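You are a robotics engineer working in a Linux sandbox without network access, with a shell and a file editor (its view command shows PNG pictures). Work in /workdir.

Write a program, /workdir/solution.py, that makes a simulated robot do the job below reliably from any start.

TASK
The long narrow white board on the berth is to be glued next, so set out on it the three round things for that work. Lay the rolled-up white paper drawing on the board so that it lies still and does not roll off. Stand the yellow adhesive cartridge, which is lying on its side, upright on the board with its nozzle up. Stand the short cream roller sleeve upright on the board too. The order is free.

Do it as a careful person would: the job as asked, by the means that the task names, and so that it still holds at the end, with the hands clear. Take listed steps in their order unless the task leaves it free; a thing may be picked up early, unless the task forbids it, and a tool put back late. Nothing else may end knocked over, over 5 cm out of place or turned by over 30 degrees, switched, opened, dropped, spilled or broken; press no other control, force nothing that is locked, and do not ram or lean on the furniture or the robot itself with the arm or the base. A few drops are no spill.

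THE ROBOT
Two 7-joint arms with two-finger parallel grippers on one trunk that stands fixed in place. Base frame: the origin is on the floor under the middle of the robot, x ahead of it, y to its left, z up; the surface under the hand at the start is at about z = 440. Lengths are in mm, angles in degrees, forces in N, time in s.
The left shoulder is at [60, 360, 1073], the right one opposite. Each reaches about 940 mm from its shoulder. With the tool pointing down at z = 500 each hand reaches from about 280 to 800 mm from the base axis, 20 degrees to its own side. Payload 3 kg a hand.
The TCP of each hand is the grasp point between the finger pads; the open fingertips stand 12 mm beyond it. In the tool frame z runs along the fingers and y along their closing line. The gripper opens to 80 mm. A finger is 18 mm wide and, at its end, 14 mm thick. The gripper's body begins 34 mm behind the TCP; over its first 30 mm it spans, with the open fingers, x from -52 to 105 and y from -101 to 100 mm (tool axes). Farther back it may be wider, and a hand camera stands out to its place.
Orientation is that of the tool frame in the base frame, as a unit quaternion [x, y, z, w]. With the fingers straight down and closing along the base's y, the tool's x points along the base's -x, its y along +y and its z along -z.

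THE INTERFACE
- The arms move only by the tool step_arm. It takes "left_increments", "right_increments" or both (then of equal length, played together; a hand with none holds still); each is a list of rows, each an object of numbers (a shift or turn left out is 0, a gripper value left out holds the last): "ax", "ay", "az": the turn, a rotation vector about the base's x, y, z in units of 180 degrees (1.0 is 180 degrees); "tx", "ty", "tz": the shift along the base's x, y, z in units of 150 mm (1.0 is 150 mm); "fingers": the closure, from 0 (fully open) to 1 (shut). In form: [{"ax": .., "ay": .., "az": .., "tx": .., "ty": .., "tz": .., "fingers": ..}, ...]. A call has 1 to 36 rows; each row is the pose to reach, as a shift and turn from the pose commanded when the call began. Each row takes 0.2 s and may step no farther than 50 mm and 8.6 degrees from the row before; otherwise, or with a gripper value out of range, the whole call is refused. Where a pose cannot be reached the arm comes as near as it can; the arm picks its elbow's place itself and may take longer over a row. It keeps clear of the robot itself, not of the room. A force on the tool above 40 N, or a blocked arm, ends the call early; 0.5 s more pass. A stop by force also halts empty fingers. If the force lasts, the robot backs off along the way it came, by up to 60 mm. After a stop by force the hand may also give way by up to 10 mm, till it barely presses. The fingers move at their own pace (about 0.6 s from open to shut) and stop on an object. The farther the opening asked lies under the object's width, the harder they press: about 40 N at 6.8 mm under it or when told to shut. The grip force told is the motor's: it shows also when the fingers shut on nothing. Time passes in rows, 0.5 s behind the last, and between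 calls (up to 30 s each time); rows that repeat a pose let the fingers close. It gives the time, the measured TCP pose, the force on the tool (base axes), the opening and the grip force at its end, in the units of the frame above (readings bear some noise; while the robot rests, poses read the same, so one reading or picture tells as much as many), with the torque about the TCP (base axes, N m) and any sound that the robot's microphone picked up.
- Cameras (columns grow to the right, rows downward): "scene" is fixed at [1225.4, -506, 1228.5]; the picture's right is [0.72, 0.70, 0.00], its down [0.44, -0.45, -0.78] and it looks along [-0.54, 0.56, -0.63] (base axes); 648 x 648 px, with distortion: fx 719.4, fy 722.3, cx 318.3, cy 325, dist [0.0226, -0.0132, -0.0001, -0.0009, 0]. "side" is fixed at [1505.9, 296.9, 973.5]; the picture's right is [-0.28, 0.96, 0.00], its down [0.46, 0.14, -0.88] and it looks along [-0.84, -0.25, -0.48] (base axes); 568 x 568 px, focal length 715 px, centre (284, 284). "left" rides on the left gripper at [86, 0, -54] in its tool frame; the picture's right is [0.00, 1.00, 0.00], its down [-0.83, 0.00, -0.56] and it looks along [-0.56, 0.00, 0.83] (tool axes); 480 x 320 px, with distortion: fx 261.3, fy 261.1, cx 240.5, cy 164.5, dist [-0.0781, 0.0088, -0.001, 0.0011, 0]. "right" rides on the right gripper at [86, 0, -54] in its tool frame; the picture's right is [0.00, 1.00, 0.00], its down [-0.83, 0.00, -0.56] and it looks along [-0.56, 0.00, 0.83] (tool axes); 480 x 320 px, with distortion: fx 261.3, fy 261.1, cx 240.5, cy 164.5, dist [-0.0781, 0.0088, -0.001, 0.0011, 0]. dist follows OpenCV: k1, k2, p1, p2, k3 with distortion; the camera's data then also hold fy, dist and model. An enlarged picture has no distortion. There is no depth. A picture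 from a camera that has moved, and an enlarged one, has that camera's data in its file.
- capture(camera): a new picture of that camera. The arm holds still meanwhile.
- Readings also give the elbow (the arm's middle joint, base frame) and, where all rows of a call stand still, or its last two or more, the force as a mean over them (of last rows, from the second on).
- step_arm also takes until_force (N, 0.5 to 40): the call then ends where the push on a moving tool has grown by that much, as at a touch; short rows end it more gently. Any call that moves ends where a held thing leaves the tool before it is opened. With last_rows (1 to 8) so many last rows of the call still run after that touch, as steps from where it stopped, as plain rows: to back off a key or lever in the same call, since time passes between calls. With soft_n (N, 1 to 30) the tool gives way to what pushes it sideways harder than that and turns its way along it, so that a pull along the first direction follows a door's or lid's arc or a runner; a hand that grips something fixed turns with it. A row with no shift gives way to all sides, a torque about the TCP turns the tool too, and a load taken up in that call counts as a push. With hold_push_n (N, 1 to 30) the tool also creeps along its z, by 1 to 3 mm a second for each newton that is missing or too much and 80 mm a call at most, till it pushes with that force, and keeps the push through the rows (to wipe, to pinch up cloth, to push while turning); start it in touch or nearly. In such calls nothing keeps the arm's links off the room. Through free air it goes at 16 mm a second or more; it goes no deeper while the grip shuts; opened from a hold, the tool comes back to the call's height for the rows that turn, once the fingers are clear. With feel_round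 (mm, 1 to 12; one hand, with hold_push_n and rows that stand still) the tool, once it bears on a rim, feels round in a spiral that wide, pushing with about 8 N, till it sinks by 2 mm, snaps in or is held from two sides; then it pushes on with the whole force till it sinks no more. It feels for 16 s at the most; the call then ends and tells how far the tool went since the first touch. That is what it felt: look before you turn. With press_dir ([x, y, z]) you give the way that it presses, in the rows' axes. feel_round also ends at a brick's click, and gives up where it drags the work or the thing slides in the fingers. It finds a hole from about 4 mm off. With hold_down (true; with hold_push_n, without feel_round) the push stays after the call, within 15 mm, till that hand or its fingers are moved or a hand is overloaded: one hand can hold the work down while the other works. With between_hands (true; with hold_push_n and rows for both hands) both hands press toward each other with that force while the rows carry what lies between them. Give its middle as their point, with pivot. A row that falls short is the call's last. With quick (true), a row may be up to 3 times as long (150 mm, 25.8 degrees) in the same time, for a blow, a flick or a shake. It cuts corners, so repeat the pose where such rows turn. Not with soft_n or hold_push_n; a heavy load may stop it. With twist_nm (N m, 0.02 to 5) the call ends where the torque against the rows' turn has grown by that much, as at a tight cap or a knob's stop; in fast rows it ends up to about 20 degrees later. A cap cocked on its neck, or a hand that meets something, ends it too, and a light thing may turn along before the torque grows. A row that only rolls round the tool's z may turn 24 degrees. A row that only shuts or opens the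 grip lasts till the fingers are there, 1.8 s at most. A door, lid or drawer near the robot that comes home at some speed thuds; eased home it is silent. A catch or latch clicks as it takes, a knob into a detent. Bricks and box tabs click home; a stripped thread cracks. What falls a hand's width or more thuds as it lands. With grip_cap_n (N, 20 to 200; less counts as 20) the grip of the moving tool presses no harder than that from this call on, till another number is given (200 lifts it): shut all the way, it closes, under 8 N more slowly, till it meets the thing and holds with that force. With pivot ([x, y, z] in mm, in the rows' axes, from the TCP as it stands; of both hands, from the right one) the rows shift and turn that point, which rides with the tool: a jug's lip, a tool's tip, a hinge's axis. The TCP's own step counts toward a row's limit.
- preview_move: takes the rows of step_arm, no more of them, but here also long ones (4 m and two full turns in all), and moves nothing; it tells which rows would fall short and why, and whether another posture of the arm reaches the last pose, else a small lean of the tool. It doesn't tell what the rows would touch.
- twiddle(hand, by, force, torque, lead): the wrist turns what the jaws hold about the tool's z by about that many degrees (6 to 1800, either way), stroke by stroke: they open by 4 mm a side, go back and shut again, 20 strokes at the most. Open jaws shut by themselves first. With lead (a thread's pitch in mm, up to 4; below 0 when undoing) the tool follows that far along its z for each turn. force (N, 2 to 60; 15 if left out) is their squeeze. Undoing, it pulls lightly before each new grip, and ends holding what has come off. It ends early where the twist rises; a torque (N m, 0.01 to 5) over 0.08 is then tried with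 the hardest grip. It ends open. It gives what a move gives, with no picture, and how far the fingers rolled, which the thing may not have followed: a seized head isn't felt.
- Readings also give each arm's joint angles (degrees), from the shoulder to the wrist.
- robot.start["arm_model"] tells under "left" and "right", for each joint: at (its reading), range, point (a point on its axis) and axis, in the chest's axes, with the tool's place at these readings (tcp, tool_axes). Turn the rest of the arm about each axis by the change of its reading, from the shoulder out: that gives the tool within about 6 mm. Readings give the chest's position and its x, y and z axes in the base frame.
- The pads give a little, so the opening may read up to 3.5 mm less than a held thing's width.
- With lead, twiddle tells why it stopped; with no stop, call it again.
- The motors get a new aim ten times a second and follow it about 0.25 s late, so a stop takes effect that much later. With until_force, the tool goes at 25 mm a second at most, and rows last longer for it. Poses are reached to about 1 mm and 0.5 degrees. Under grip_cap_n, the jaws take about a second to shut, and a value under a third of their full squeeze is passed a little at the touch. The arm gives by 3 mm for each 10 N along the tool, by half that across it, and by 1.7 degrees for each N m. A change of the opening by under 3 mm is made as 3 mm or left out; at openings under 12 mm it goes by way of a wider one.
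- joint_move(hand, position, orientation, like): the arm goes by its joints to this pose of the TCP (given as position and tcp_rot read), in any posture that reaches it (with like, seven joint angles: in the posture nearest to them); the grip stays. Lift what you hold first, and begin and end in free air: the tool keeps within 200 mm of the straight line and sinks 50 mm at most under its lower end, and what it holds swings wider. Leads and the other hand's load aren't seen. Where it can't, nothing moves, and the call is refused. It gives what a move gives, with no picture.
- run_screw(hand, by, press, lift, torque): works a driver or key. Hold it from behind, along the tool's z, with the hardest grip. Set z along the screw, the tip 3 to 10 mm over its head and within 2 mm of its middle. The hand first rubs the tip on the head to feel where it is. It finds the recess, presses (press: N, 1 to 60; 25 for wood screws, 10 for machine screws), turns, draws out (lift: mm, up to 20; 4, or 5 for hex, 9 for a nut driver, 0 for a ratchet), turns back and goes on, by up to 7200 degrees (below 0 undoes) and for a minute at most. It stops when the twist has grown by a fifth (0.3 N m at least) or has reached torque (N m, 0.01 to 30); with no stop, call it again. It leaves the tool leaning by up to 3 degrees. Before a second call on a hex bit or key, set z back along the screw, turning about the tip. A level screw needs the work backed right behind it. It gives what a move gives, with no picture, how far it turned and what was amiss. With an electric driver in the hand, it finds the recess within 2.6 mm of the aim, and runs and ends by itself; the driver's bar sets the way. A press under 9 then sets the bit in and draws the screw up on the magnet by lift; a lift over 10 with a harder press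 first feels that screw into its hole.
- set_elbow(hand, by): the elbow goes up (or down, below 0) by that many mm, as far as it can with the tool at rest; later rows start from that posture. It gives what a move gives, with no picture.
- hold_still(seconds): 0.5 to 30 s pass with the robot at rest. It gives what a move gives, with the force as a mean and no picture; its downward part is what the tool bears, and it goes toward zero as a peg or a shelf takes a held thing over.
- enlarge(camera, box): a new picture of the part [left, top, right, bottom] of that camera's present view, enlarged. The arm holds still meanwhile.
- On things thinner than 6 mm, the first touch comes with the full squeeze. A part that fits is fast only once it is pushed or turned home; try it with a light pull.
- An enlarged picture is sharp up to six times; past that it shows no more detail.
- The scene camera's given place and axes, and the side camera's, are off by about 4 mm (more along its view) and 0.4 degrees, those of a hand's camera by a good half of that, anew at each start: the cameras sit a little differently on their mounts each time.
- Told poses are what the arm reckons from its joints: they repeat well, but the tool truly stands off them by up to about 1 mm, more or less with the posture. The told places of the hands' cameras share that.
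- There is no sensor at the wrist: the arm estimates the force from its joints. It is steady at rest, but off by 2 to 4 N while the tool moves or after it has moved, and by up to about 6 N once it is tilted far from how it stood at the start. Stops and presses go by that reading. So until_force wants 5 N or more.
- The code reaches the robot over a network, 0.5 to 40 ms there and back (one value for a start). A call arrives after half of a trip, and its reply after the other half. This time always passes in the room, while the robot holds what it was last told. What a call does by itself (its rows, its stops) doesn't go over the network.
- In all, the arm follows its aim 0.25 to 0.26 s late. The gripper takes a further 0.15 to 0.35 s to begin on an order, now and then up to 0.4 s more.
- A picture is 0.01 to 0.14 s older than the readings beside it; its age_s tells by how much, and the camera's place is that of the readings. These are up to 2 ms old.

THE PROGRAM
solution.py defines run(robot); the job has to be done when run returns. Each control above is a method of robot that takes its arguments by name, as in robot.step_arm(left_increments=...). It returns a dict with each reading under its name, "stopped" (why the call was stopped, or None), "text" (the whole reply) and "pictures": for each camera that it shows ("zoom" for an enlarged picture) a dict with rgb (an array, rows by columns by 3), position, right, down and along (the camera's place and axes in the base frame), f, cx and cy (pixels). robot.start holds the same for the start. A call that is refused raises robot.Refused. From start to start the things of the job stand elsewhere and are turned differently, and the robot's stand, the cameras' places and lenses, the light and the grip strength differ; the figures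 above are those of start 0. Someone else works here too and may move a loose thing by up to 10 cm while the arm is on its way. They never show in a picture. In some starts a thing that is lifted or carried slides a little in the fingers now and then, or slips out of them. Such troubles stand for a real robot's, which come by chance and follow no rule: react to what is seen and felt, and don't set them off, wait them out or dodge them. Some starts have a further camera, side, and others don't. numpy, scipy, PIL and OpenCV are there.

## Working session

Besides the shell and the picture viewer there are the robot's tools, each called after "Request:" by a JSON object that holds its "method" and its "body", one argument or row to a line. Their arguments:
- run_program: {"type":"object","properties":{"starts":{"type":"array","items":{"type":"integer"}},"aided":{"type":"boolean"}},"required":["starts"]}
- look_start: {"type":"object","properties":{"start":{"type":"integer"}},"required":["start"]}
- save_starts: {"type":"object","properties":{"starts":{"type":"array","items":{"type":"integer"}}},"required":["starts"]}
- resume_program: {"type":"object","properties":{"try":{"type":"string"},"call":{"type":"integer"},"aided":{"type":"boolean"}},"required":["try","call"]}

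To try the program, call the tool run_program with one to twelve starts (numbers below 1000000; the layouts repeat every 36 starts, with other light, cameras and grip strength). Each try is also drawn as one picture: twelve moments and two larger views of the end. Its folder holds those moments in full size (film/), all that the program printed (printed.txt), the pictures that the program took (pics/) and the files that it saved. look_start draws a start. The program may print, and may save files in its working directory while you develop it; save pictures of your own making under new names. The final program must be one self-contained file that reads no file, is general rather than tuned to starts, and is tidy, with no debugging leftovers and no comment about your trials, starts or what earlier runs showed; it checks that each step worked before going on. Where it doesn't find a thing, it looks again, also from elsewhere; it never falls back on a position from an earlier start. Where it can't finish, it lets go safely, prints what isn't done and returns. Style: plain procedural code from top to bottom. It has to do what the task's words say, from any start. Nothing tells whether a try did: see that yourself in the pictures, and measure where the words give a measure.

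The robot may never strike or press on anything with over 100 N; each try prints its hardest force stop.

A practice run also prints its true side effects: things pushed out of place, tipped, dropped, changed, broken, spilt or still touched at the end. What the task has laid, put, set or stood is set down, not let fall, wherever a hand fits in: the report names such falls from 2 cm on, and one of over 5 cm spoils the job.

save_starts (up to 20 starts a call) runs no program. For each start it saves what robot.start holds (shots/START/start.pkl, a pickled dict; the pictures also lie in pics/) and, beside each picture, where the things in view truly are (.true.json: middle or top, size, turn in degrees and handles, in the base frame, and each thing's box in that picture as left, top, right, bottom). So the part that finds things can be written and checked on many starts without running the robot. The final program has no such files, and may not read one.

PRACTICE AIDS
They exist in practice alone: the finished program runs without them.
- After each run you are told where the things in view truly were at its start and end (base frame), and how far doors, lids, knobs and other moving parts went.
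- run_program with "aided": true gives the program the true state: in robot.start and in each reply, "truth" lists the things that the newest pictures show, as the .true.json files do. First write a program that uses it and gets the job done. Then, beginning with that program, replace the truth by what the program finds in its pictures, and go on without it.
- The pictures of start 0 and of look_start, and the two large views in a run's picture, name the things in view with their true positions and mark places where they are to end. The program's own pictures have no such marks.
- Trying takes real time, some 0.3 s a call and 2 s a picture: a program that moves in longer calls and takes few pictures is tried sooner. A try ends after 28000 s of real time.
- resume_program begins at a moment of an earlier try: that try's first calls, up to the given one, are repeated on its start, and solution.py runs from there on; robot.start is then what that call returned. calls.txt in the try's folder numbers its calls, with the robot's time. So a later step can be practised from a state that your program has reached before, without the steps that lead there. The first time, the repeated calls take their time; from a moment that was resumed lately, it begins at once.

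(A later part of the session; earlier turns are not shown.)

Request:
{"method": "run_program", "body": {
  "starts": [265,301,425,414,404,419]
}}

```text
start 265: the simulator could not run this start; take another

start 301: the program ran to its end; ended at 173 s after 86 calls; force stops 0; side effects: none; picture: runs/041_start301/film.png
truly, at the start (base frame, mm): roller sleeve middle [524.0, 511.0, 490.0], turned -34.0 degrees; lining board middle [399.0, 591.0, 473.0], turned -41.0 degrees; rolled joinery drawing middle [467.0, 27.0, 456.0], turned 128.0 degrees; bonding adhesive cartridge middle [401.0, 359.0, 463.0], turned -63.0 degrees; work light cord middle [414.0, 447.0, 795.0]; lining board middle [404.0, 614.0, 451.0], turned -42.0 degrees; work light plug middle [636.0, -70.0, 482.0], turned 45.0 degrees; small clamp middle [291.0, 201.0, 449.0], turned -35.0 degrees; drawing sheet middle [735.0, 608.0, 440.0], its own corners [[562.0, 665.0, 440.0], [624.0, 465.0, 440.0], [908.0, 552.0, 440.0], [846.0, 752.0, 440.0]], 100% lying open; oak wedge middle [191.0, 672.0, 454.0], turned -58.0 degrees; brass tee middle [137.0, 617.0, 459.0], turned -50.0 degrees
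truly, at the end (base frame, mm): roller sleeve middle [254.0, 455.0, 534.0], turned 17.0 degrees; lining board middle [399.0, 591.0, 473.0], turned -41.0 degrees; rolled joinery drawing middle [581.0, 762.0, 500.0], turned -131.0 degrees; bonding adhesive cartridge middle [228.0, 371.0, 600.0], turned -135.0 degrees; work light cord middle [414.0, 447.0, 795.0]

start 425: the program ran to its end; ended at 217 s after 94 calls; force stops 0; side effects: none; picture: runs/041_start425/film.png
truly, at the start (base frame, mm): roller sleeve middle [697.0, -97.0, 490.0], turned 15.0 degrees; lining board middle [650.0, 86.0, 473.0], turned -86.0 degrees; rolled joinery drawing middle [516.0, -261.0, 461.0], turned -11.0 degrees; bonding adhesive cartridge middle [488.0, -80.0, 463.0], turned -108.0 degrees; work light cord middle [576.0, -23.0, 797.0]; oak wedge middle [560.0, 290.0, 454.0], turned -103.0 degrees; brass tee middle [483.0, 289.0, 459.0], turned -95.0 degrees; parts crate middle [430.0, 345.0, 502.0], turned -87.0 degrees; lining board middle [670.0, 98.0, 451.0], turned -88.0 degrees; small clamp middle [298.0, -114.0, 449.0], turned -80.0 degrees; brass hinge middle [560.0, 405.0, 447.0], turned -79.0 degrees; oak wedge middle [390.0, 290.0, 454.0], turned -99.0 degrees; door catch middle [475.0, 405.0, 455.0], turned -99.0 degrees; bronze union middle [590.0, 455.0, 469.0], turned -90.0 degrees; deck cleat middle [390.0, 405.0, 460.0], turned -87.0 degrees
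truly, at the end (base frame, mm): roller sleeve middle [324.0, 91.0, 534.0], turned 15.0 degrees; lining board middle [650.0, 86.0, 473.0], turned -86.0 degrees; rolled joinery drawing middle [424.0, 46.0, 500.0], turned -176.0 degrees; bonding adhesive cartridge middle [270.0, 48.0, 600.0], turned -165.0 degrees; work light cord middle [544.0, -15.0, 794.0]

start 414: the program ran to its end; ended at 208 s after 95 calls; force stops 0; side effects: none; picture: runs/041_start414/film.png
truly, at the start (base frame, mm): roller sleeve middle [731.0, -47.0, 490.0], turned 75.0 degrees; lining board middle [700.0, 136.0, 473.0], turned -86.0 degrees; rolled joinery drawing middle [517.0, -343.0, 467.0], turned -84.0 degrees; bonding adhesive cartridge middle [538.0, -30.0, 463.0], turned -108.0 degrees; work light cord middle [605.0, 26.0, 796.0]; brass tee middle [533.0, 339.0, 459.0], turned -95.0 degrees; oak wedge middle [610.0, 340.0, 454.0], turned -103.0 degrees; parts crate middle [480.0, 395.0, 502.0], turned -87.0 degrees; brass hinge middle [610.0, 455.0, 447.0], turned -79.0 degrees; door catch middle [525.0, 455.0, 455.0], turned -99.0 degrees; oak wedge middle [440.0, 340.0, 454.0], turned -99.0 degrees; bronze union middle [640.0, 505.0, 469.0], turned -90.0 degrees; deck cleat middle [440.0, 455.0, 460.0], turned -87.0 degrees; lining board middle [720.0, 148.0, 451.0], turned -87.0 degrees; brass elbow middle [360.0, 335.0, 460.0], turned -89.0 degrees; small clamp middle [348.0, -64.0, 449.0], turned -80.0 degrees
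truly, at the end (base frame, mm): roller sleeve middle [374.0, 144.0, 534.0], turned 106.0 degrees; lining board middle [700.0, 136.0, 473.0], turned -86.0 degrees; rolled joinery drawing middle [463.0, 97.0, 500.0], turned -177.0 degrees; bonding adhesive cartridge middle [315.0, 98.0, 600.0], turned 165.0 degrees; work light cord middle [613.0, 33.0, 798.0]

start 404: the program ran to its end; ended at 228 s after 105 calls; force stops 0; side effects: none; picture: runs/041_start404/film.png
truly, at the start (base frame, mm): roller sleeve middle [713.0, -182.0, 490.0], turned 92.0 degrees; lining board middle [700.0, 136.0, 473.0], turned -86.0 degrees; rolled joinery drawing middle [516.0, -392.0, 468.0], turned 161.0 degrees; bonding adhesive cartridge middle [538.0, -30.0, 463.0], turned -108.0 degrees; work light cord middle [622.0, 26.0, 797.0]; lining board middle [720.0, 148.0, 451.0], turned -88.0 degrees; oak wedge middle [610.0, 340.0, 454.0], turned -103.0 degrees; brass tee middle [533.0, 339.0, 459.0], turned -95.0 degrees; parts crate middle [480.0, 395.0, 502.0], turned -87.0 degrees; oak wedge middle [440.0, 340.0, 454.0], turned -99.0 degrees; brass hinge middle [610.0, 455.0, 447.0], turned -79.0 degrees; door catch middle [525.0, 455.0, 455.0], turned -99.0 degrees; work light plug middle [400.0, -500.0, 482.0], turned 0.0 degrees; bronze union middle [640.0, 505.0, 469.0], turned -90.0 degrees; brass elbow middle [360.0, 335.0, 460.0], turned -89.0 degrees; deck cleat middle [440.0, 455.0, 460.0], turned -87.0 degrees
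truly, at the end (base frame, mm): roller sleeve middle [372.0, 140.0, 534.0], turned 93.0 degrees; lining board middle [700.0, 136.0, 473.0], turned -86.0 degrees; rolled joinery drawing middle [467.0, 94.0, 500.0], turned -175.0 degrees; bonding adhesive cartridge middle [318.0, 100.0, 600.0], turned 165.0 degrees; work light cord middle [614.0, 25.0, 800.0]

start 419: the program ran to its end; ended at 269 s after 125 calls; force stops 0; side effects: none; picture: runs/041_start419/film.png
truly, at the start (base frame, mm): roller sleeve middle [696.0, -215.0, 490.0], turned -176.0 degrees; lining board middle [650.0, 186.0, 473.0], turned -86.0 degrees; rolled joinery drawing middle [448.0, -262.0, 467.0], turned -169.0 degrees; bonding adhesive cartridge middle [488.0, 20.0, 463.0], turned -108.0 degrees; work light cord middle [560.0, 93.0, 796.0]; oak wedge middle [560.0, 390.0, 454.0], turned -103.0 degrees; brass tee middle [483.0, 389.0, 459.0], turned -95.0 degrees; lining board middle [670.0, 198.0, 451.0], turned -87.0 degrees; parts crate middle [430.0, 445.0, 502.0], turned -87.0 degrees; brass hinge middle [560.0, 505.0, 447.0], turned -79.0 degrees; door catch middle [475.0, 505.0, 455.0], turned -99.0 degrees; bronze union middle [590.0, 555.0, 469.0], turned -90.0 degrees; deck cleat middle [390.0, 505.0, 460.0], turned -87.0 degrees; work light plug middle [350.0, -450.0, 482.0], turned 0.0 degrees; trim batten middle [212.0, 230.0, 449.0], turned -90.0 degrees
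truly, at the end (base frame, mm): roller sleeve middle [325.0, 186.0, 534.0], turned -174.0 degrees; lining board middle [650.0, 186.0, 473.0], turned -86.0 degrees; rolled joinery drawing middle [423.0, 143.0, 500.0], turned -179.0 degrees; bonding adhesive cartridge middle [274.0, 139.0, 600.0], turned 167.0 degrees; work light cord middle [555.0, 76.0, 798.0]
```

```bash
cd /workdir && for s in 425 414 404 419; do echo == $s; grep -v " route" runs/041_start$s/printed.txt | cut -c1-170 | sed -n '/grasps roll/,$p' | grep -v locate | awk '/g 1[6-9]|g 2[0-2]|shed|nudged|grasps|placings/' | cut -c1-160; done
```

```text
== 425
[119|355] grasps roll [('r', 1.0, [40, 0, 2], [0.0, -0.0, -1.0], [1.0, -0.2, 0.0]), ('r', 1.03, [20, 0, 5], [-0.2, -0.1, -1.0], [-1.0, 0.2, 0.1])]
[136|393]  send r 3 [471, -255, 461] z [0.0, -0.0, -1.0] e1 q [19, 79, -9, 111, -33, -14, -118] w 30.4 g 16 F [1, 0, 0] 
[145|438]  send r 22 [577, -169, 554] z [-0.1, 0.5, -0.9] e1 q [-17, 75, 29, 104, -3, 13, -106] w 30.4 g 17 F [1, 1, -1] 
[155|486]  send r 22 [744, -14, 615] z [0.1, 0.5, -0.9] e1 q [10, 84, 22, 61, 10, 24, -74] w 30.2 g 17 F [1, -1, -2] 
[157|490] shed True [600, -281, 464] [0.39, 0.92, 0.0]
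[157|490] placings [(0.43, -226, [-0.0, 0.0, -1.0], [-1.0, -0.1, 0.0])]
[163|502]  send r 21 [470, 47, 541] z [0.0, -0.0, -1.0] e1 q [62, 72, -13, 95, 43, 18, 13] w 30.2 g 17 F [0, 0, 0] 
[164|509]  send r 3 [471, 48, 520] z [0.0, 0.0, -1.0] e1 q [61, 76, -13, 91, 42, 18, 13] w 30.2 g 17 F [2, 0, 2] 
[167|515]  send r 13 [471, 47, 500] z [-0.0, 0.0, -1.0] e12 q [60, 79, -12, 88, 42, 18, 14] w 30.2 g 17 F [1, 1, 0] stopped in row 11 (right hand): the force on
== 414
[120|418] grasps roll [('r', 1.2, [40, 0, 2], [0.2, -0.1, -1.0], [0.1, -1.0, 0.1]), ('r', 1.74, [60, 0, 2], [0.0, -0.1, -1.0], [-0.1, 1.0, -0.1])]
[134|457]  send r 3 [511, -302, 460] z [0.2, 0.0, -1.0] e0 q [19, 83, -15, 107, -31, -23, -48] w 30.5 g 17 F [0, -1, -1] 
[142|490]  send r 14 [568, -312, 553] z [0.3, 0.4, -0.9] e1 q [-24, 75, 11, 110, -52, -23, -40] w 30.5 g 16 F [1, -2, 0] 
[150|522]  send r 14 [688, -165, 572] z [0.3, 0.4, -0.9] e0 q [-14, 82, 24, 88, -45, -5, -37] w 30.5 g 17 F [-1, -1, 1] 
[152|527] shed True [526, -432, 460] [0.44, 0.9, 0.0]
[152|527] placings [(0.24, -236, [-0.0, 0.0, -1.0], [-1.0, -0.1, 0.0]), (3.03, -216, [0.0, -0.0, -1.0], [1.0, 0.1, 0.0])]
[157|542]  send r 18 [505, 100, 542] z [0.0, 0.0, -1.0] e1 q [44, 76, 2, 81, -4, 23, 44] w 30.5 g 17 F [2, -2, -1] 
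[159|552]  send r 3 [506, 102, 520] z [-0.0, -0.0, -1.0] e1 q [44, 80, 2, 76, -4, 24, 44] w 30.5 g 17 F [0, -1, 0] 
[162|560]  send r 13 [505, 101, 496] z [-0.0, 0.0, -1.0] e9 q [44, 84, 2, 72, -4, 24, 44] w 30.5 g 16 F [0, -1, 0] stopped in row 11 (right hand): the force on 
== 404
[127|381] grasps roll [('r', 2.61, [20, 0, 5], [-0.0, 0.0, -1.0], [-0.9, 0.3, 0.0]), ('r', 2.71, [40, 0, 2], [0.1, -0.2, -1.0], [0.9, -0.3, 0.2])]
[137|413] grasps roll [('r', 2.87, [20, 0, 5], [-0.0, 0.0, -1.0], [-1.0, 0.3, 0.0]), ('r', 3.14, [40, 0, 2], [0.1, -0.2, -1.0], [0.9, -0.3, 0.1])]
[151|448]  send r 3 [538, -399, 465] z [-0.1, 0.1, -1.0] e1 q [-6, 77, 1, 102, 9, 8, 8] w 30.0 g 18 F [0, 0, 0] 
[158|483]  send r 23 [555, -392, 526] z [0.0, 0.6, -0.8] e1 q [-31, 73, 18, 102, 44, 27, 26] w 30.0 g 18 F [-1, 0, -2] 
[170|524]  send r 23 [723, -195, 553] z [0.2, 0.6, -0.8] e1 q [-6, 82, 22, 74, 51, 20, 56] w 29.3 g 19 F [0, 0, -1] 
[171|529] shed True [555, -406, 464] [0.46, 0.89, 0.0]
[171|529] placings [(2.39, -236, [-0.2, -0.0, -1.0], [-1.0, -0.1, 0.2]), (4.47, -236, [0.2, 0.0, -1.0], [1.0, 0.1, 0.2])]
[178|547]  send r 24 [488, 97, 541] z [-0.2, -0.0, -1.0] e1 q [43, 76, 4, 78, 5, 33, 35] w 29.3 g 18 F [-1, 1, -2] 
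[180|556]  send r 3 [488, 98, 520] z [-0.2, -0.0, -1.0] e1 q [43, 80, 4, 74, 5, 34, 35] w 29.3 g 18 F [-1, 1, -3] 
[182|563]  send r 13 [487, 97, 498] z [-0.2, -0.0, -1.0] e10 q [43, 84, 4, 70, 5, 34, 35] w 29.3 g 18 F [0, 1, -1] stopped in row 11 (right hand): the force on 
== 419
[152|522] grasps roll [('r', 2.93, [20, 0, 5], [-0.0, -0.3, -0.9], [-1.0, -0.1, 0.1]), ('r', 3.47, [40, 0, 2], [0.1, -0.2, -1.0], [1.0, 0.2, 0.1])]
[174|587] grasps roll [('r', 4.23, [20, 0, 5], [-0.0, -0.3, -0.9], [-1.0, -0.1, 0.1]), ('r', 4.56, [40, 0, 2], [0.1, 0.0, -1.0], [1.0, 0.2, 0.1])]
[190|627]  send r 3 [471, -262, 472] z [-0.0, -0.3, -0.9] e0 q [37, 77, -16, 111, -15, 4, 40] w 30.4 g 21 F [-2, 2, -1] 
[195|654]  send r 17 [495, -210, 536] z [-0.6, 0.1, -0.8] e1 q [8, 72, 6, 92, 11, 54, 41] w 30.1 g 21 F [-1, 0, -2] 
[199|681]  send r 17 [552, -192, 540] z [-0.2, 0.6, -0.7] e0 q [-8, 73, 17, 98, 44, 35, 54] w 30.1 g 20 F [-2, 0, 0] 
[208|717]  send r 16 [677, -28, 559] z [-0.2, 0.7, -0.7] e1 q [11, 88, 16, 58, 40, 44, 81] w 30.1 g 20 F [-1, -1, 1] 
[210|723] shed True [541, -251, 477] [0.39, 0.92, 0.0]
[210|723] placings [(3.86, -226, [-0.2, -0.0, -1.0], [-1.0, -0.1, 0.2]), (5.77, -216, [0.2, 0.2, -1.0], [1.0, 0.0, 0.2])]
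[214|735]  send r 13 [622, -20, 525] z [-0.3, 0.2, -0.9] e1 q [23, 87, 7, 59, 14, 46, 44] w 30.1 g 20 F [0, 0, 0] 
[217|743]  send r 13 [452, 144, 542] z [-0.2, -0.0, -1.0] e1 q [46, 78, 6, 75, 2, 35, 42] w 30.1 g 20 F [-1, 0, 0] 
[219|753]  send r 3 [450, 145, 521] z [-0.2, -0.0, -1.0] e1 q [46, 82, 6, 71, 2, 35, 42] w 30.1 g 20 F [-2, 0, 0] 
[222|760]  send r 14 [450, 145, 498] z [-0.2, -0.0, -1.0] e10 q [47, 86, 6, 66, 2, 35, 41] w 30.1 g 20 F [-2, 1, 1] stopped in row 12 (right hand): the force on
```

View /workdir/runs/041_start301/film.png

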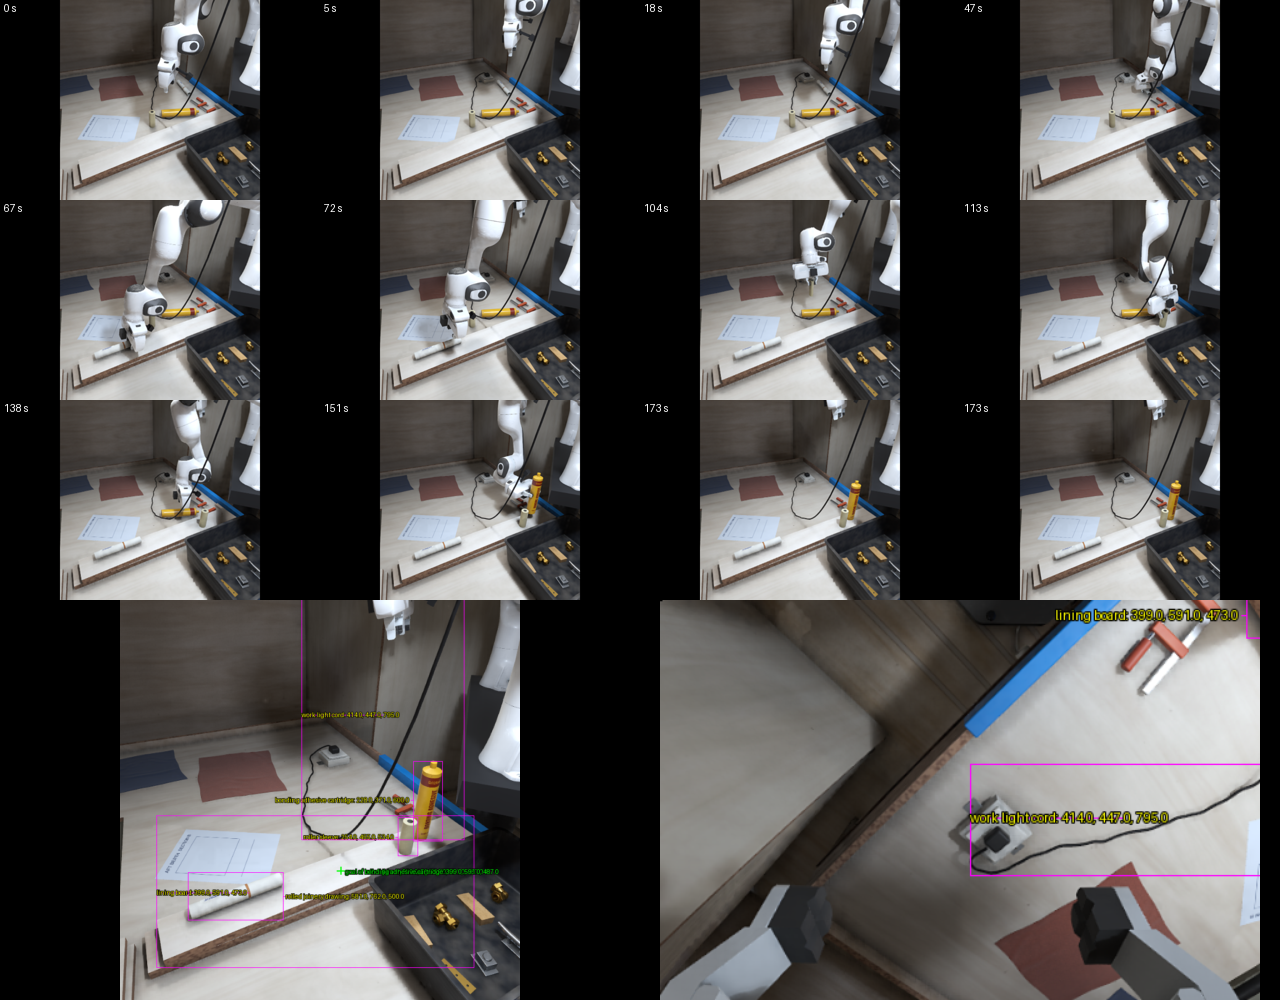

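Request:
{"method": "run_program", "body": {
  "starts": [433,434,435,437,438,439,441,442,443,444,446,448]
}}

```text
start 433: the program ran to its end; ended at 162 s after 85 calls; force stops 0; side effects: none; picture: runs/042_start433/film.png
truly, at the start (base frame, mm): roller sleeve middle [666.0, -184.0, 490.0], turned -94.0 degrees; lining board middle [650.0, 136.0, 473.0], turned -86.0 degrees; rolled joinery drawing middle [331.0, -252.0, 456.0], turned -22.0 degrees; bonding adhesive cartridge middle [488.0, -30.0, 463.0], turned -108.0 degrees; work light cord middle [578.0, 42.0, 797.0]; lining board middle [670.0, 148.0, 451.0], turned -88.0 degrees; work light plug middle [350.0, -500.0, 482.0], turned 0.0 degrees; oak wedge middle [560.0, 340.0, 454.0], turned -103.0 degrees; parts crate middle [430.0, 395.0, 502.0], turned -87.0 degrees; brass hinge middle [560.0, 455.0, 447.0], turned -79.0 degrees; bronze union middle [590.0, 505.0, 469.0], turned -90.0 degrees; deck cleat middle [390.0, 455.0, 460.0], turned -87.0 degrees
truly, at the end (base frame, mm): roller sleeve middle [331.0, 139.0, 534.0], turned -95.0 degrees; lining board middle [650.0, 136.0, 473.0], turned -86.0 degrees; rolled joinery drawing middle [448.0, 97.0, 500.0], turned 4.0 degrees; bonding adhesive cartridge middle [268.0, 96.0, 600.0], turned -155.0 degrees; work light cord middle [547.0, 39.0, 793.0]

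start 434: the simulator could not run this start; take another

start 435: the program ran to its end; ended at 197 s after 90 calls; force stops 0; side effects: none; picture: runs/042_start435/film.png
truly, at the start (base frame, mm): roller sleeve middle [715.0, -151.0, 490.0], turned 90.0 degrees; lining board middle [700.0, 186.0, 473.0], turned -86.0 degrees; rolled joinery drawing middle [343.0, -271.0, 456.0], turned -73.0 degrees; bonding adhesive cartridge middle [538.0, 20.0, 463.0], turned -108.0 degrees; work light cord middle [617.0, 77.0, 795.0]; brass tee middle [533.0, 389.0, 459.0], turned -95.0 degrees; oak wedge middle [610.0, 390.0, 454.0], turned -103.0 degrees; parts crate middle [480.0, 445.0, 502.0], turned -87.0 degrees; lining board middle [720.0, 198.0, 451.0], turned -88.0 degrees; oak wedge middle [440.0, 390.0, 454.0], turned -99.0 degrees; brass hinge middle [610.0, 505.0, 447.0], turned -79.0 degrees; door catch middle [525.0, 505.0, 455.0], turned -99.0 degrees; bronze union middle [640.0, 555.0, 469.0], turned -90.0 degrees; deck cleat middle [440.0, 505.0, 460.0], turned -87.0 degrees; brass elbow middle [360.0, 385.0, 460.0], turned -89.0 degrees; work light plug middle [400.0, -450.0, 482.0], turned 0.0 degrees
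truly, at the end (base frame, mm): roller sleeve middle [385.0, 189.0, 534.0], turned 90.0 degrees; lining board middle [700.0, 186.0, 473.0], turned -86.0 degrees; rolled joinery drawing middle [495.0, 151.0, 500.0], turned -176.0 degrees; bonding adhesive cartridge middle [313.0, 149.0, 600.0], turned 175.0 degrees; work light cord middle [606.0, 76.0, 795.0]

start 437: the program ran to its end; ended at 261 s after 116 calls; force stops 0; side effects: none; picture: runs/042_start437/film.png
truly, at the start (base frame, mm): roller sleeve middle [686.0, -179.0, 490.0], turned 137.0 degrees; lining board middle [650.0, 136.0, 473.0], turned -86.0 degrees; rolled joinery drawing middle [428.0, -394.0, 456.0], turned 95.0 degrees; bonding adhesive cartridge middle [488.0, -30.0, 463.0], turned -108.0 degrees; work light cord middle [585.0, 28.0, 798.0]; work light plug middle [350.0, -500.0, 482.0], turned 0.0 degrees; oak wedge middle [560.0, 340.0, 454.0], turned -103.0 degrees; brass tee middle [483.0, 339.0, 459.0], turned -95.0 degrees; lining board middle [670.0, 148.0, 451.0], turned -87.0 degrees; parts crate middle [430.0, 395.0, 502.0], turned -87.0 degrees; brass hinge middle [560.0, 455.0, 447.0], turned -79.0 degrees; bronze union middle [590.0, 505.0, 469.0], turned -90.0 degrees; door catch middle [475.0, 455.0, 455.0], turned -99.0 degrees; oak wedge middle [390.0, 340.0, 454.0], turned -99.0 degrees; deck cleat middle [390.0, 455.0, 460.0], turned -87.0 degrees
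truly, at the end (base frame, mm): roller sleeve middle [323.0, 140.0, 534.0], turned 137.0 degrees; lining board middle [650.0, 136.0, 473.0], turned -86.0 degrees; rolled joinery drawing middle [416.0, 100.0, 500.0], turned -176.0 degrees; bonding adhesive cartridge middle [271.0, 93.0, 600.0], turned -165.0 degrees; work light cord middle [557.0, 32.0, 794.0]

start 438: the program ran to its end; ended at 167 s after 85 calls; force stops 0; side effects: none; picture: runs/042_start438/film.png
truly, at the start (base frame, mm): roller sleeve middle [672.0, -145.0, 490.0], turned 54.0 degrees; lining board middle [650.0, 136.0, 473.0], turned -86.0 degrees; rolled joinery drawing middle [498.0, -216.0, 456.0], turned 74.0 degrees; bonding adhesive cartridge middle [488.0, -30.0, 463.0], turned -108.0 degrees; work light cord middle [583.0, 27.0, 798.0]; oak wedge middle [560.0, 340.0, 454.0], turned -103.0 degrees; lining board middle [670.0, 148.0, 451.0], turned -88.0 degrees; parts crate middle [430.0, 395.0, 502.0], turned -87.0 degrees; brass hinge middle [560.0, 455.0, 447.0], turned -79.0 degrees; bronze union middle [590.0, 505.0, 469.0], turned -90.0 degrees; door catch middle [475.0, 455.0, 455.0], turned -99.0 degrees; small clamp middle [298.0, -64.0, 449.0], turned -80.0 degrees; deck cleat middle [390.0, 455.0, 460.0], turned -87.0 degrees; work light plug middle [350.0, -500.0, 482.0], turned 0.0 degrees
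truly, at the end (base frame, mm): roller sleeve middle [343.0, 137.0, 534.0], turned 56.0 degrees; lining board middle [650.0, 136.0, 473.0], turned -86.0 degrees; rolled joinery drawing middle [459.0, 96.0, 500.0], turned 4.0 degrees; bonding adhesive cartridge middle [276.0, 94.0, 600.0], turned 175.0 degrees; work light cord middle [556.0, 25.0, 795.0]

start 439: the program ran to its end; ended at 218 s after 96 calls; force stops 0; side effects: none; picture: runs/042_start439/film.png
truly, at the start (base frame, mm): roller sleeve middle [719.0, -249.0, 490.0], turned -172.0 degrees; lining board middle [700.0, 136.0, 473.0], turned -86.0 degrees; rolled joinery drawing middle [511.0, -243.0, 456.0], turned 113.0 degrees; bonding adhesive cartridge middle [538.0, -30.0, 463.0], turned -108.0 degrees; work light cord middle [606.0, 36.0, 795.0]; brass tee middle [533.0, 339.0, 459.0], turned -95.0 degrees; oak wedge middle [610.0, 340.0, 454.0], turned -103.0 degrees; parts crate middle [480.0, 395.0, 502.0], turned -87.0 degrees; brass hinge middle [610.0, 455.0, 447.0], turned -79.0 degrees; oak wedge middle [440.0, 340.0, 454.0], turned -99.0 degrees; door catch middle [525.0, 455.0, 455.0], turned -99.0 degrees; lining board middle [720.0, 148.0, 451.0], turned -88.0 degrees; bronze union middle [640.0, 505.0, 469.0], turned -90.0 degrees; deck cleat middle [440.0, 455.0, 460.0], turned -87.0 degrees; drawing sheet middle [950.0, -90.0, 440.0], its own corners [[868.0, 72.0, 440.0], [770.0, -113.0, 440.0], [1032.0, -253.0, 440.0], [1130.0, -67.0, 440.0]], 100% lying open; small clamp middle [348.0, -64.0, 449.0], turned -80.0 degrees
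truly, at the end (base frame, mm): roller sleeve middle [371.0, 140.0, 534.0], turned -169.0 degrees; lining board middle [700.0, 136.0, 473.0], turned -86.0 degrees; rolled joinery drawing middle [465.0, 95.0, 500.0], turned 3.0 degrees; bonding adhesive cartridge middle [317.0, 94.0, 600.0], turned 159.0 degrees; work light cord middle [616.0, 27.0, 796.0]

start 441: the program ran to its end; ended at 189 s after 100 calls; force stops 0; side effects: none; picture: runs/042_start441/film.png
truly, at the start (base frame, mm): roller sleeve middle [735.0, -238.0, 490.0], turned -172.0 degrees; lining board middle [700.0, 136.0, 473.0], turned -86.0 degrees; rolled joinery drawing middle [260.0, -338.0, 456.0], turned 90.0 degrees; bonding adhesive cartridge middle [538.0, -30.0, 463.0], turned -108.0 degrees; work light cord middle [619.0, 25.0, 796.0]; oak wedge middle [610.0, 340.0, 454.0], turned -103.0 degrees; brass tee middle [533.0, 339.0, 459.0], turned -95.0 degrees; parts crate middle [480.0, 395.0, 502.0], turned -87.0 degrees; lining board middle [720.0, 148.0, 451.0], turned -88.0 degrees; brass hinge middle [610.0, 455.0, 447.0], turned -79.0 degrees; oak wedge middle [440.0, 340.0, 454.0], turned -99.0 degrees; door catch middle [525.0, 455.0, 455.0], turned -99.0 degrees; bronze union middle [640.0, 505.0, 469.0], turned -90.0 degrees; deck cleat middle [440.0, 455.0, 460.0], turned -87.0 degrees; work light plug middle [400.0, -500.0, 482.0], turned 0.0 degrees; brass elbow middle [360.0, 335.0, 460.0], turned -89.0 degrees
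truly, at the end (base frame, mm): roller sleeve middle [384.0, 142.0, 534.0], turned -171.0 degrees; lining board middle [700.0, 136.0, 473.0], turned -86.0 degrees; rolled joinery drawing middle [506.0, 104.0, 500.0], turned 3.0 degrees; bonding adhesive cartridge middle [314.0, 96.0, 600.0], turned 165.0 degrees; work light cord middle [607.0, 25.0, 795.0]

start 442: the program ran to its end; ended at 189 s after 99 calls; force stops 0; side effects: none; picture: runs/042_start442/film.png
truly, at the start (base frame, mm): roller sleeve middle [712.0, -176.0, 490.0], turned -102.0 degrees; lining board middle [700.0, 86.0, 473.0], turned -86.0 degrees; rolled joinery drawing middle [364.0, -376.0, 456.0], turned -2.0 degrees; bonding adhesive cartridge middle [538.0, -80.0, 463.0], turned -108.0 degrees; work light cord middle [630.0, -26.0, 797.0]; oak wedge middle [610.0, 290.0, 454.0], turned -103.0 degrees; brass tee middle [533.0, 289.0, 459.0], turned -95.0 degrees; lining board middle [720.0, 98.0, 451.0], turned -88.0 degrees; parts crate middle [480.0, 345.0, 502.0], turned -87.0 degrees; small clamp middle [348.0, -114.0, 449.0], turned -80.0 degrees; brass hinge middle [610.0, 405.0, 447.0], turned -79.0 degrees; oak wedge middle [440.0, 290.0, 454.0], turned -99.0 degrees; bronze union middle [640.0, 455.0, 469.0], turned -90.0 degrees; door catch middle [525.0, 405.0, 455.0], turned -99.0 degrees; work light plug middle [400.0, -550.0, 482.0], turned 0.0 degrees; deck cleat middle [440.0, 405.0, 460.0], turned -87.0 degrees
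truly, at the end (base frame, mm): roller sleeve middle [380.0, 91.0, 534.0], turned -102.0 degrees; lining board middle [700.0, 86.0, 473.0], turned -86.0 degrees; rolled joinery drawing middle [501.0, 50.0, 500.0], turned 4.0 degrees; bonding adhesive cartridge middle [313.0, 47.0, 600.0], turned 166.0 degrees; work light cord middle [607.0, -26.0, 795.0]

start 443: the program ran to its end; ended at 165 s after 85 calls; force stops 0; side effects: none; picture: runs/042_start443/film.png
truly, at the start (base frame, mm): roller sleeve middle [718.0, -101.0, 490.0], turned 22.0 degrees; lining board middle [700.0, 136.0, 473.0], turned -86.0 degrees; rolled joinery drawing middle [433.0, -281.0, 456.0], turned -71.0 degrees; bonding adhesive cartridge middle [538.0, -30.0, 463.0], turned -108.0 degrees; work light cord middle [609.0, 23.0, 795.0]; brass tee middle [533.0, 339.0, 459.0], turned -95.0 degrees; parts crate middle [480.0, 395.0, 502.0], turned -87.0 degrees; oak wedge middle [610.0, 340.0, 454.0], turned -103.0 degrees; oak wedge middle [440.0, 340.0, 454.0], turned -99.0 degrees; work light plug middle [400.0, -500.0, 482.0], turned 0.0 degrees; door catch middle [525.0, 455.0, 455.0], turned -99.0 degrees; lining board middle [720.0, 148.0, 451.0], turned -88.0 degrees; brass elbow middle [360.0, 335.0, 460.0], turned -89.0 degrees; brass hinge middle [610.0, 455.0, 447.0], turned -79.0 degrees; deck cleat middle [440.0, 455.0, 460.0], turned -87.0 degrees; bronze union middle [640.0, 505.0, 469.0], turned -90.0 degrees
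truly, at the end (base frame, mm): roller sleeve middle [381.0, 141.0, 534.0], turned 22.0 degrees; lining board middle [700.0, 136.0, 473.0], turned -86.0 degrees; rolled joinery drawing middle [506.0, 101.0, 500.0], turned 4.0 degrees; bonding adhesive cartridge middle [317.0, 98.0, 600.0], turned 165.0 degrees; work light cord middle [609.0, 23.0, 795.0]

start 444: the program ran to its end; ended at 179 s after 85 calls; force stops 0; side effects: none; picture: runs/042_start444/film.png
truly, at the start (base frame, mm): roller sleeve middle [677.0, -32.0, 490.0], turned 173.0 degrees; lining board middle [650.0, 136.0, 473.0], turned -86.0 degrees; rolled joinery drawing middle [405.0, -339.0, 456.0], turned -72.0 degrees; bonding adhesive cartridge middle [488.0, -30.0, 463.0], turned -108.0 degrees; work light cord middle [591.0, 26.0, 799.0]; lining board middle [670.0, 148.0, 451.0], turned -88.0 degrees; oak wedge middle [560.0, 340.0, 454.0], turned -103.0 degrees; brass tee middle [483.0, 339.0, 459.0], turned -95.0 degrees; work light plug middle [350.0, -500.0, 482.0], turned 0.0 degrees; parts crate middle [430.0, 395.0, 502.0], turned -87.0 degrees; brass hinge middle [560.0, 455.0, 447.0], turned -79.0 degrees; small clamp middle [298.0, -64.0, 449.0], turned -80.0 degrees; bronze union middle [590.0, 505.0, 469.0], turned -90.0 degrees; oak wedge middle [390.0, 340.0, 454.0], turned -99.0 degrees; door catch middle [475.0, 455.0, 455.0], turned -99.0 degrees; dust cloth middle [750.0, -551.0, 441.0], its own corners [[616.0, -347.0, 441.0], [578.0, -708.0, 441.0], [876.0, -748.0, 441.0], [913.0, -387.0, 442.0]], 100% lying open
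truly, at the end (base frame, mm): roller sleeve middle [333.0, 141.0, 534.0], turned 171.0 degrees; lining board middle [650.0, 136.0, 473.0], turned -86.0 degrees; rolled joinery drawing middle [449.0, 95.0, 500.0], turned 4.0 degrees; bonding adhesive cartridge middle [267.0, 100.0, 600.0], turned -165.0 degrees; work light cord middle [549.0, 34.0, 794.0]

start 446: the program ran to its end; ended at 182 s after 87 calls; force stops 0; side effects: none; picture: runs/042_start446/film.png
truly, at the start (base frame, mm): roller sleeve middle [711.0, -65.0, 490.0], turned -164.0 degrees; lining board middle [700.0, 186.0, 473.0], turned -86.0 degrees; rolled joinery drawing middle [540.0, -162.0, 456.0], turned 55.0 degrees; bonding adhesive cartridge middle [538.0, 20.0, 463.0], turned -108.0 degrees; work light cord middle [612.0, 86.0, 794.0]; lining board middle [720.0, 198.0, 451.0], turned -87.0 degrees; oak wedge middle [610.0, 390.0, 454.0], turned -103.0 degrees; brass tee middle [533.0, 389.0, 459.0], turned -95.0 degrees; parts crate middle [480.0, 445.0, 502.0], turned -87.0 degrees; oak wedge middle [440.0, 390.0, 454.0], turned -99.0 degrees; brass hinge middle [610.0, 505.0, 447.0], turned -79.0 degrees; door catch middle [525.0, 505.0, 455.0], turned -99.0 degrees; bronze union middle [640.0, 555.0, 469.0], turned -90.0 degrees; brass elbow middle [360.0, 385.0, 460.0], turned -89.0 degrees; deck cleat middle [440.0, 505.0, 460.0], turned -87.0 degrees; trim batten middle [262.0, 230.0, 449.0], turned -90.0 degrees
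truly, at the end (base frame, mm): roller sleeve middle [389.0, 188.0, 534.0], turned -162.0 degrees; lining board middle [700.0, 186.0, 473.0], turned -86.0 degrees; rolled joinery drawing middle [504.0, 151.0, 500.0], turned 4.0 degrees; bonding adhesive cartridge middle [317.0, 146.0, 600.0], turned 175.0 degrees; work light cord middle [599.0, 82.0, 794.0]

start 448: the program ran to its end; ended at 175 s after 86 calls; force stops 0; side effects: none; picture: runs/042_start448/film.png
truly, at the start (base frame, mm): roller sleeve middle [676.0, -106.0, 490.0], turned -27.0 degrees; lining board middle [650.0, 186.0, 473.0], turned -86.0 degrees; rolled joinery drawing middle [364.0, -238.0, 456.0], turned -11.0 degrees; bonding adhesive cartridge middle [488.0, 20.0, 463.0], turned -108.0 degrees; work light cord middle [567.0, 100.0, 796.0]; oak wedge middle [560.0, 390.0, 454.0], turned -103.0 degrees; brass tee middle [483.0, 389.0, 459.0], turned -95.0 degrees; parts crate middle [430.0, 445.0, 502.0], turned -87.0 degrees; lining board middle [670.0, 198.0, 451.0], turned -88.0 degrees; brass hinge middle [560.0, 505.0, 447.0], turned -79.0 degrees; drawing sheet middle [900.0, -40.0, 440.0], its own corners [[818.0, 122.0, 440.0], [720.0, -63.0, 440.0], [982.0, -203.0, 440.0], [1080.0, -17.0, 440.0]], 100% lying open; bronze union middle [590.0, 555.0, 469.0], turned -90.0 degrees; door catch middle [475.0, 505.0, 455.0], turned -99.0 degrees; deck cleat middle [390.0, 505.0, 460.0], turned -87.0 degrees; dust cloth middle [750.0, -501.0, 441.0], its own corners [[616.0, -297.0, 441.0], [578.0, -658.0, 441.0], [876.0, -698.0, 441.0], [913.0, -337.0, 442.0]], 100% lying open
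truly, at the end (base frame, mm): roller sleeve middle [330.0, 190.0, 534.0], turned -27.0 degrees; lining board middle [650.0, 186.0, 473.0], turned -86.0 degrees; rolled joinery drawing middle [443.0, 146.0, 500.0], turned 4.0 degrees; bonding adhesive cartridge middle [261.0, 147.0, 600.0], turned -156.0 degrees; work light cord middle [548.0, 89.0, 793.0]
```

```bash
cd /workdir && for d in runs/04[12]_*; do echo "$d picks=$(grep -c '\] grasps' $d/printed.txt) place=$(grep -c placings $d/printed.txt) nudge=$(grep -c nudged $d/printed.txt) shed=$(grep -c 'shed ' $d/printed.txt) lost=$(grep -c LOST $d/printed.txt) kept=$(grep -c kept $d/printed.txt) $(grep -c Traceback $d/printed.txt) $(grep -E '^(All|Not)' $d/printed.txt)"; done; ls runs/042_start437; sed -n 1,40p dev/t_err.py
```

```text
runs/041_start301 picks=3 place=3 nudge=0 shed=0 lost=0 kept=0 0 All three are set out.
runs/041_start404 picks=4 place=3 nudge=0 shed=1 lost=0 kept=0 0 All three are set out.
runs/041_start414 picks=3 place=3 nudge=0 shed=1 lost=0 kept=0 0 All three are set out.
runs/041_start419 picks=5 place=4 nudge=0 shed=1 lost=0 kept=0 0 All three are set out.
runs/041_start425 picks=3 place=3 nudge=0 shed=1 lost=0 kept=0 0 All three are set out.
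runs/042_start433 picks=3 place=3 nudge=0 shed=0 lost=0 kept=0 0 All three are set out.
runs/042_start435 picks=3 place=3 nudge=0 shed=0 lost=0 kept=0 0 All three are set out.
runs/042_start437 picks=4 place=3 nudge=0 shed=2 lost=0 kept=0 0 All three are set out.
runs/042_start438 picks=3 place=3 nudge=0 shed=0 lost=0 kept=0 0 All three are set out.
runs/042_start439 picks=3 place=3 nudge=0 shed=1 lost=0 kept=0 0 All three are set out.
runs/042_start441 picks=4 place=3 nudge=1 shed=0 lost=0 kept=0 0 All three are set out.
runs/042_start442 picks=4 place=3 nudge=0 shed=0 lost=0 kept=0 0 All three are set out.
runs/042_start443 picks=3 place=3 nudge=0 shed=0 lost=0 kept=0 0 All three are set out.
runs/042_start444 picks=3 place=3 nudge=0 shed=0 lost=0 kept=0 0 All three are set out.
runs/042_start446 picks=3 place=3 nudge=0 shed=0 lost=0 kept=0 0 All three are set out.
runs/042_start448 picks=3 place=3 nudge=0 shed=0 lost=0 kept=0 0 All three are set out.
calls.txt
film
film.png
log.pkl
pics
printed.txt
solution.py
import sys,re; sys.path.insert(0,'/workdir/dev')
from lg import *
for f in sorted(glob.glob('/workdir/runs/03[2-59]_start*/printed.txt'))+sorted(glob.glob('/workdir/runs/0[4-9]?_start*/printed.txt')):
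    T=open(f).read(); run=f.split('/')[-2]
    if len(sys.argv)>1 and not any(a in f for a in sys.argv[1:]) or not os.path.exists(f.replace('printed.txt','log.pkl')): continue
    L=getrun(run); e=L['events'][-1]; b=e['board']; plan={}; name=None; n={}
    for line in T.splitlines():
        m=re.search(r'\] grasps (\w+)',line)
        if m: name=m.group(1); n[name]=n.get(name,0)+1
        m=re.search(r'placings \[\([\d.]+, (-?\d+)',line)
        if m: plan[name]=int(m.group(1))
    print(run,'C' if 'shed' in T else ' ',*['| %s x%d %4d: %+3.0f %+3.0f'%(k[0],n.get(k,0),plan.get(k,0),on_board(b,p['centre'])[0]-plan.get(k,0),on_board(b,p['centre'])[1]+LANES[k]) for k,p in sorted(e['things'].items())])
```

```bash
cd /workdir && cat src/c_room.py
```

```text
# ---------------------------------------------------------------- what is in the way

GRID_CORNER, GRID_STEP, GRID_SHAPE = np.array([50.0, -750.0, BERTH_Z + 4]), 10.0, (105, 175, 70)


def cord_map(view):
    """Two maps: nearness to a thin dark line, and whether such a line could be seen there."""
    light, free = view['maps'][..., 2], view['maps'][..., 3]
    behind = cv2.morphologyEx(light, cv2.MORPH_CLOSE, np.ones((15, 15)))
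    line = (behind - light > 0.55) & (light < -0.8) & (view['maps'][..., 0] < 0.15) & (free > 0)
    line &= ~ndimage.binary_dilation(ndimage.binary_erosion(line, np.ones((8, 8))), np.ones((17, 17)))
    distance = cv2.distanceTransform((~line).astype(np.uint8), cv2.DIST_L2, 3)
    return np.dstack([1 / (1 + (distance / 7) ** 2), ramp(behind, -1.1, -0.4) * free]).astype(np.float32), line


def cord_points(rows, lengths):
    """Points of cords that leave the berth at x, y toward a yaw and hang with a given radius of bend."""
    bend = np.abs(rows[:, 3:]) + 1e-3
    run, rise = bend * np.arcsinh(lengths / bend), np.hypot(bend, np.maximum(lengths, 0)) - bend
    foot = np.c_[rows[:, :2], np.full(len(rows), BERTH_Z + 3)]
    return foot[:, None] + run[..., None] * direction(rows[:, 2])[:, None] + rise[..., None] * UP


def trail_points(foot, yaw, rows, lengths):
    """Points of cords that lie on the berth, from a foot on. A row holds a turn and five shifts to the side."""
    aside = rows[:, 1:] @ np.array([np.interp(lengths, np.linspace(0, lengths[-1], 5), one) for one in np.eye(5)])
    way = direction(yaw + rows[:, :1])
    return foot + lengths[:, None] * way + aside[..., None] * np.cross(UP, way)


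def find_cord(board, views):
    """Points along a cord that hangs down across the board and trails on over the berth; none if none shows."""
    maps, lines = zip(*[cord_map(view) for view in views])

    def agreement(points):
        near, seen = np.stack([sample(view, points, image) for view, image in zip(views, maps)], axis=1)
        return ((near * seen).sum(axis=0) / (seen.sum(axis=0) + 1.5)) ** 2

    def cost(rows):
        points = cord_points(rows, np.linspace(0, 520, 27))
        along, across = on_board(board, points)
        crosses = (across[:, 0] * across[:, -1] < 0) & (np.abs(along).max(axis=1) < BOARD_LENGTH / 2)
        hanging = ramp(points[..., 2], BERTH_Z - 20, BERTH_Z + 50)
        return ramp(rows[:, 3], 240, 500) - crosses * (hanging * agreement(points)).mean(axis=1)

    feet = np.vstack([cast(view, np.argwhere(line)[::5, ::-1], BERTH_Z + 3) for view, line in zip(views, lines)
                      if line.any()] + [np.array([[500.0, 0.0, BERTH_Z]])])
    feet = np.unique(np.round(feet[in_workspace(feet), :2] / 16), axis=0) * 16
    feet = feet[np.argsort(-agreement(np.c_[feet, np.full(len(feet), BERTH_Z + 3)]))[:200]]
    rows = np.array([(*foot, yaw, bend) for foot in feet
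                     for yaw in np.radians(np.arange(0, 360, 10)) for bend in (120, 200)])
    values, fits = np.concatenate([cost(part) for part in np.array_split(rows, 10)]), []
    for _ in range(8):
        best = rows[np.argmin(values)]
        fits.append(minimise(cost, best, [15, 15, 0.1, 30], rounds=10))
        values[(np.linalg.norm(rows[:, :2] - best[:2], axis=1) < 40) & (np.cos(rows[:, 2] - best[2]) > 0.95)] = 0
    row, value = min(fits, key=lambda fit: fit[1])
    if value > -0.08:
        return np.zeros((0, 3))
    hanging = cord_points(row[None], np.arange(0, 1000, 5.0))[0]

    def trail_cost(rows):
        points = trail_points(hanging[0], row[2] + np.pi, rows, np.linspace(0, 480, 49))
        return (np.diff(rows[:, 1:], 2) ** 2).sum(axis=1) / 40000 - agreement(points).mean(axis=1)

    rows = np.array([[turned, shift, 0, 0, 0, 0]
                     for turned in np.radians(np.arange(-70, 71, 2)) for shift in (-15, 0, 15)])
    trail, _ = minimise(trail_cost, rows[np.argmin(trail_cost(rows))], [0.03] + [12] * 5, rounds=10)
    return np.vstack([trail_points(hanging[0], row[2] + np.pi, trail[None], np.arange(0, 481, 5.0))[0, ::-1], hanging])


def cord_crossing(job, centre, axis):
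    """The point at which the cord on the berth may be caught in the roll, and its way there, from the plug; or None."""
    trail = job['cord'][job['cord'][:, 2] < BERTH_Z + 30] * [1, 1, 0] + centre[2] * UP
    gaps = thing_gap(dict(name='roll', centre=centre, axis=unit(axis * [1, 1, 0])), trail)
    if gaps.min(initial=np.inf) > 9:
        return None
    nearest, half = np.argmin(gaps), SHAPES['roll']['half']
    before, after = trail[np.clip([nearest - 25, nearest + 15], 0, len(trail) - 1)]
    return centre + np.clip(dot(trail[nearest] - centre, axis), -half, half) * axis, unit(after - before)


def clutter_map(view):
    """Two maps: too dark or too coloured for the bare berth, and seen."""
    s = np.moveaxis(view['maps'], 2, 0)
    odd = np.maximum(ramp(s[2], -0.8, -1.2), ramp(np.maximum(np.abs(s[0]), np.abs(s[1])), 0.22, 0.35))
    return np.dstack([cv2.dilate(odd, np.ones((5, 5))), s[3] * (1 - is_yellow(s))]).astype(np.float32)


def in_rail(board, views, points):
    """Which points lie in or behind the low rail beyond the board's near end; it shows by the blue tape on its top."""
    def line(rows):
        normals = turn(rows[:, 1:] * UP) @ board['axis']
        return board['centre'] * [1, 1, 0] + (BERTH_Z + RAIL_HEIGHT) * UP - rows[:, :1] * normals, normals

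    def cost(rows):
        middles, normals = (part[:, None] for part in line(rows))
        top = middles + np.linspace(-500, 500, 51)[:, None] * np.cross(UP, normals)
        tape, inside = (np.stack([sample(view, top + by * normals) for view in views], axis=1) for by in (-6, 6))
        trust = np.array([1.0 if view['camera'] in HANDS else 0.2 for view in views])
        seen = tape[3] * inside[3] * trust[:, None, None]
        return -(seen * (is_blue(tape) - 0.7 * is_blue(inside))).sum(axis=(0, 2)) / (seen.sum(axis=(0, 2)) + 20)

    row, value = minimise(cost, [BOARD_LENGTH / 2 + 50, 0], [40, 0.1], count=200)
    middles, normals = line(row[None])
    return (dot(points - middles[0], normals[0]) < 0) & (points[..., 2] < BERTH_Z + RAIL_HEIGHT) & (value < -0.1)


def distance_grid(filled):
    if not filled.any():
        return np.full(GRID_SHAPE, 1000.0, np.float32)
    return (ndimage.distance_transform_edt(~filled) * GRID_STEP).astype(np.float32)


def map_room(job, views):
    """Distance grids for the hanging cord and for whatever no picture shows to be bare berth.

    A cord that is caught in the roll will sag and swing once it is freed, so it is given more room.
    Clutter is taken to reach 70 mm up. The side of the board from which nothing is fetched
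    gets no close look, so the hands keep 130 mm above all of it.
    """
    job['cord'], roll = find_cord(job['board'], views), job['things'].get('roll')
    job['caught'] = bool(roll and cord_crossing(job, roll['centre'], roll['axis']))
    play = [sag * UP + swing * job['board']['axis'] for sag in range(0, 101, 10) for swing in range(0, 41, 10)]
    cord = np.vstack([job['cord'] - shift for shift in play]) if job['caught'] else job['cord']
    cells = np.round((cord - GRID_CORNER) / GRID_STEP).astype(int)
    filled = np.zeros(GRID_SHAPE, bool)
    filled[tuple(cells[((cells >= 0) & (cells < GRID_SHAPE)).all(axis=1)].T)] = True
    job['cord grid'] = distance_grid(filled)

    points = GRID_CORNER + GRID_STEP * np.moveaxis(np.indices((*GRID_SHAPE[:2], 13), np.float32), 0, -1)
    odd, seen = np.stack([sample(view, points, clutter_map(view)) for view in views], axis=1)
    clutter = ((odd * seen).sum(axis=0) > 0.75 * seen.sum(axis=0)) & (seen.sum(axis=0) > 1.5)
    along, across = on_board(job['board'], points)
    clutter &= (np.abs(along) > BOARD_LENGTH / 2 + 10) | (np.abs(across) > BOARD_WIDTH / 2 + 30)
    clutter &= (points[..., 2] < BERTH_Z + 70) & ndimage.maximum_filter(clutter[..., :3].any(axis=2), 3)[..., None]
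    for pose in job['things'].values():
        clutter &= thing_gap(pose, points) > 14
    clutter[..., 2:] &= ndimage.binary_opening(clutter, np.ones((2, 2, 3)))[..., 2:]
    job['side'] = np.sign(sum(on_board(job['board'], pose['centre'])[1] for pose in job['things'].values()))
    filled = np.zeros(GRID_SHAPE, bool)
    filled[..., :13] = clutter | in_rail(job['board'], views, points) | (-job['side'] * across > BOARD_WIDTH / 2 + 68)
    job['clutter grid'] = distance_grid(filled)


def grid_gap(grid, points):
    cells = np.moveaxis((points - GRID_CORNER) / GRID_STEP, -1, 0)
    return ndimage.map_coordinates(grid, cells, order=1, mode='nearest') - 3


def box_gap(*beyond):
    """Distance to a box, from how far points lie beyond each pair of its faces."""
    return np.sqrt(sum(np.maximum(part, 0) ** 2 for part in beyond)) + np.minimum(np.maximum.reduce(beyond), 0)


def ground_gap(board, points):
    along, across = on_board(board, points)
    return np.minimum(points[..., 2] - BERTH_Z, box_gap(np.abs(along) - BOARD_LENGTH / 2,
                                                        np.abs(across) - BOARD_WIDTH / 2, points[..., 2] - BOARD_Z))


def thing_gap(pose, points):
    offset, shape = points - pose['centre'], SHAPES[pose['name']]
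    along = dot(offset, pose['axis'])
    return box_gap(np.abs(along) - shape['half'],
                   np.sqrt(np.maximum(dot(offset, offset) - along ** 2, 0)) - shape['radius'])


def robot_gap(hand, points):
    """Distance to the other arm, which waits at its rest, and to the plate that the arms stand on."""
    gap = box_gap(points[..., 0] - 170, np.abs(points[..., 1]) - 480, np.abs(points[..., 2] - 710) - 30)
    for height, radius in ((80, 110), (230, 80), (340, 80)):
        gap = np.minimum(gap, np.linalg.norm(points - REST[HANDS[hand == 'right']] - height * UP, axis=-1) - radius)
    return gap


def crowding(job, hand, centres, radii, skip=None):
    """A cost for sets of balls: 0 with room to spare, 1 to 5 at a touch. The thing named in skip is left out."""
    def worst(gaps, wanted):
        return lack((gaps - radii).min(axis=-1), wanted)

    cost = 2 * worst(grid_gap(job['cord grid'], centres), 35) + 1.5 * worst(grid_gap(job['clutter grid'], centres), 26)
    for name, pose in job['things'].items():
        if name != skip:
            gaps = thing_gap(pose, centres)
            cost += 3 * worst(gaps, 35) + 2 * worst(gaps, 14)
    return cost + 2 * worst(robot_gap(hand, centres), 40)
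```

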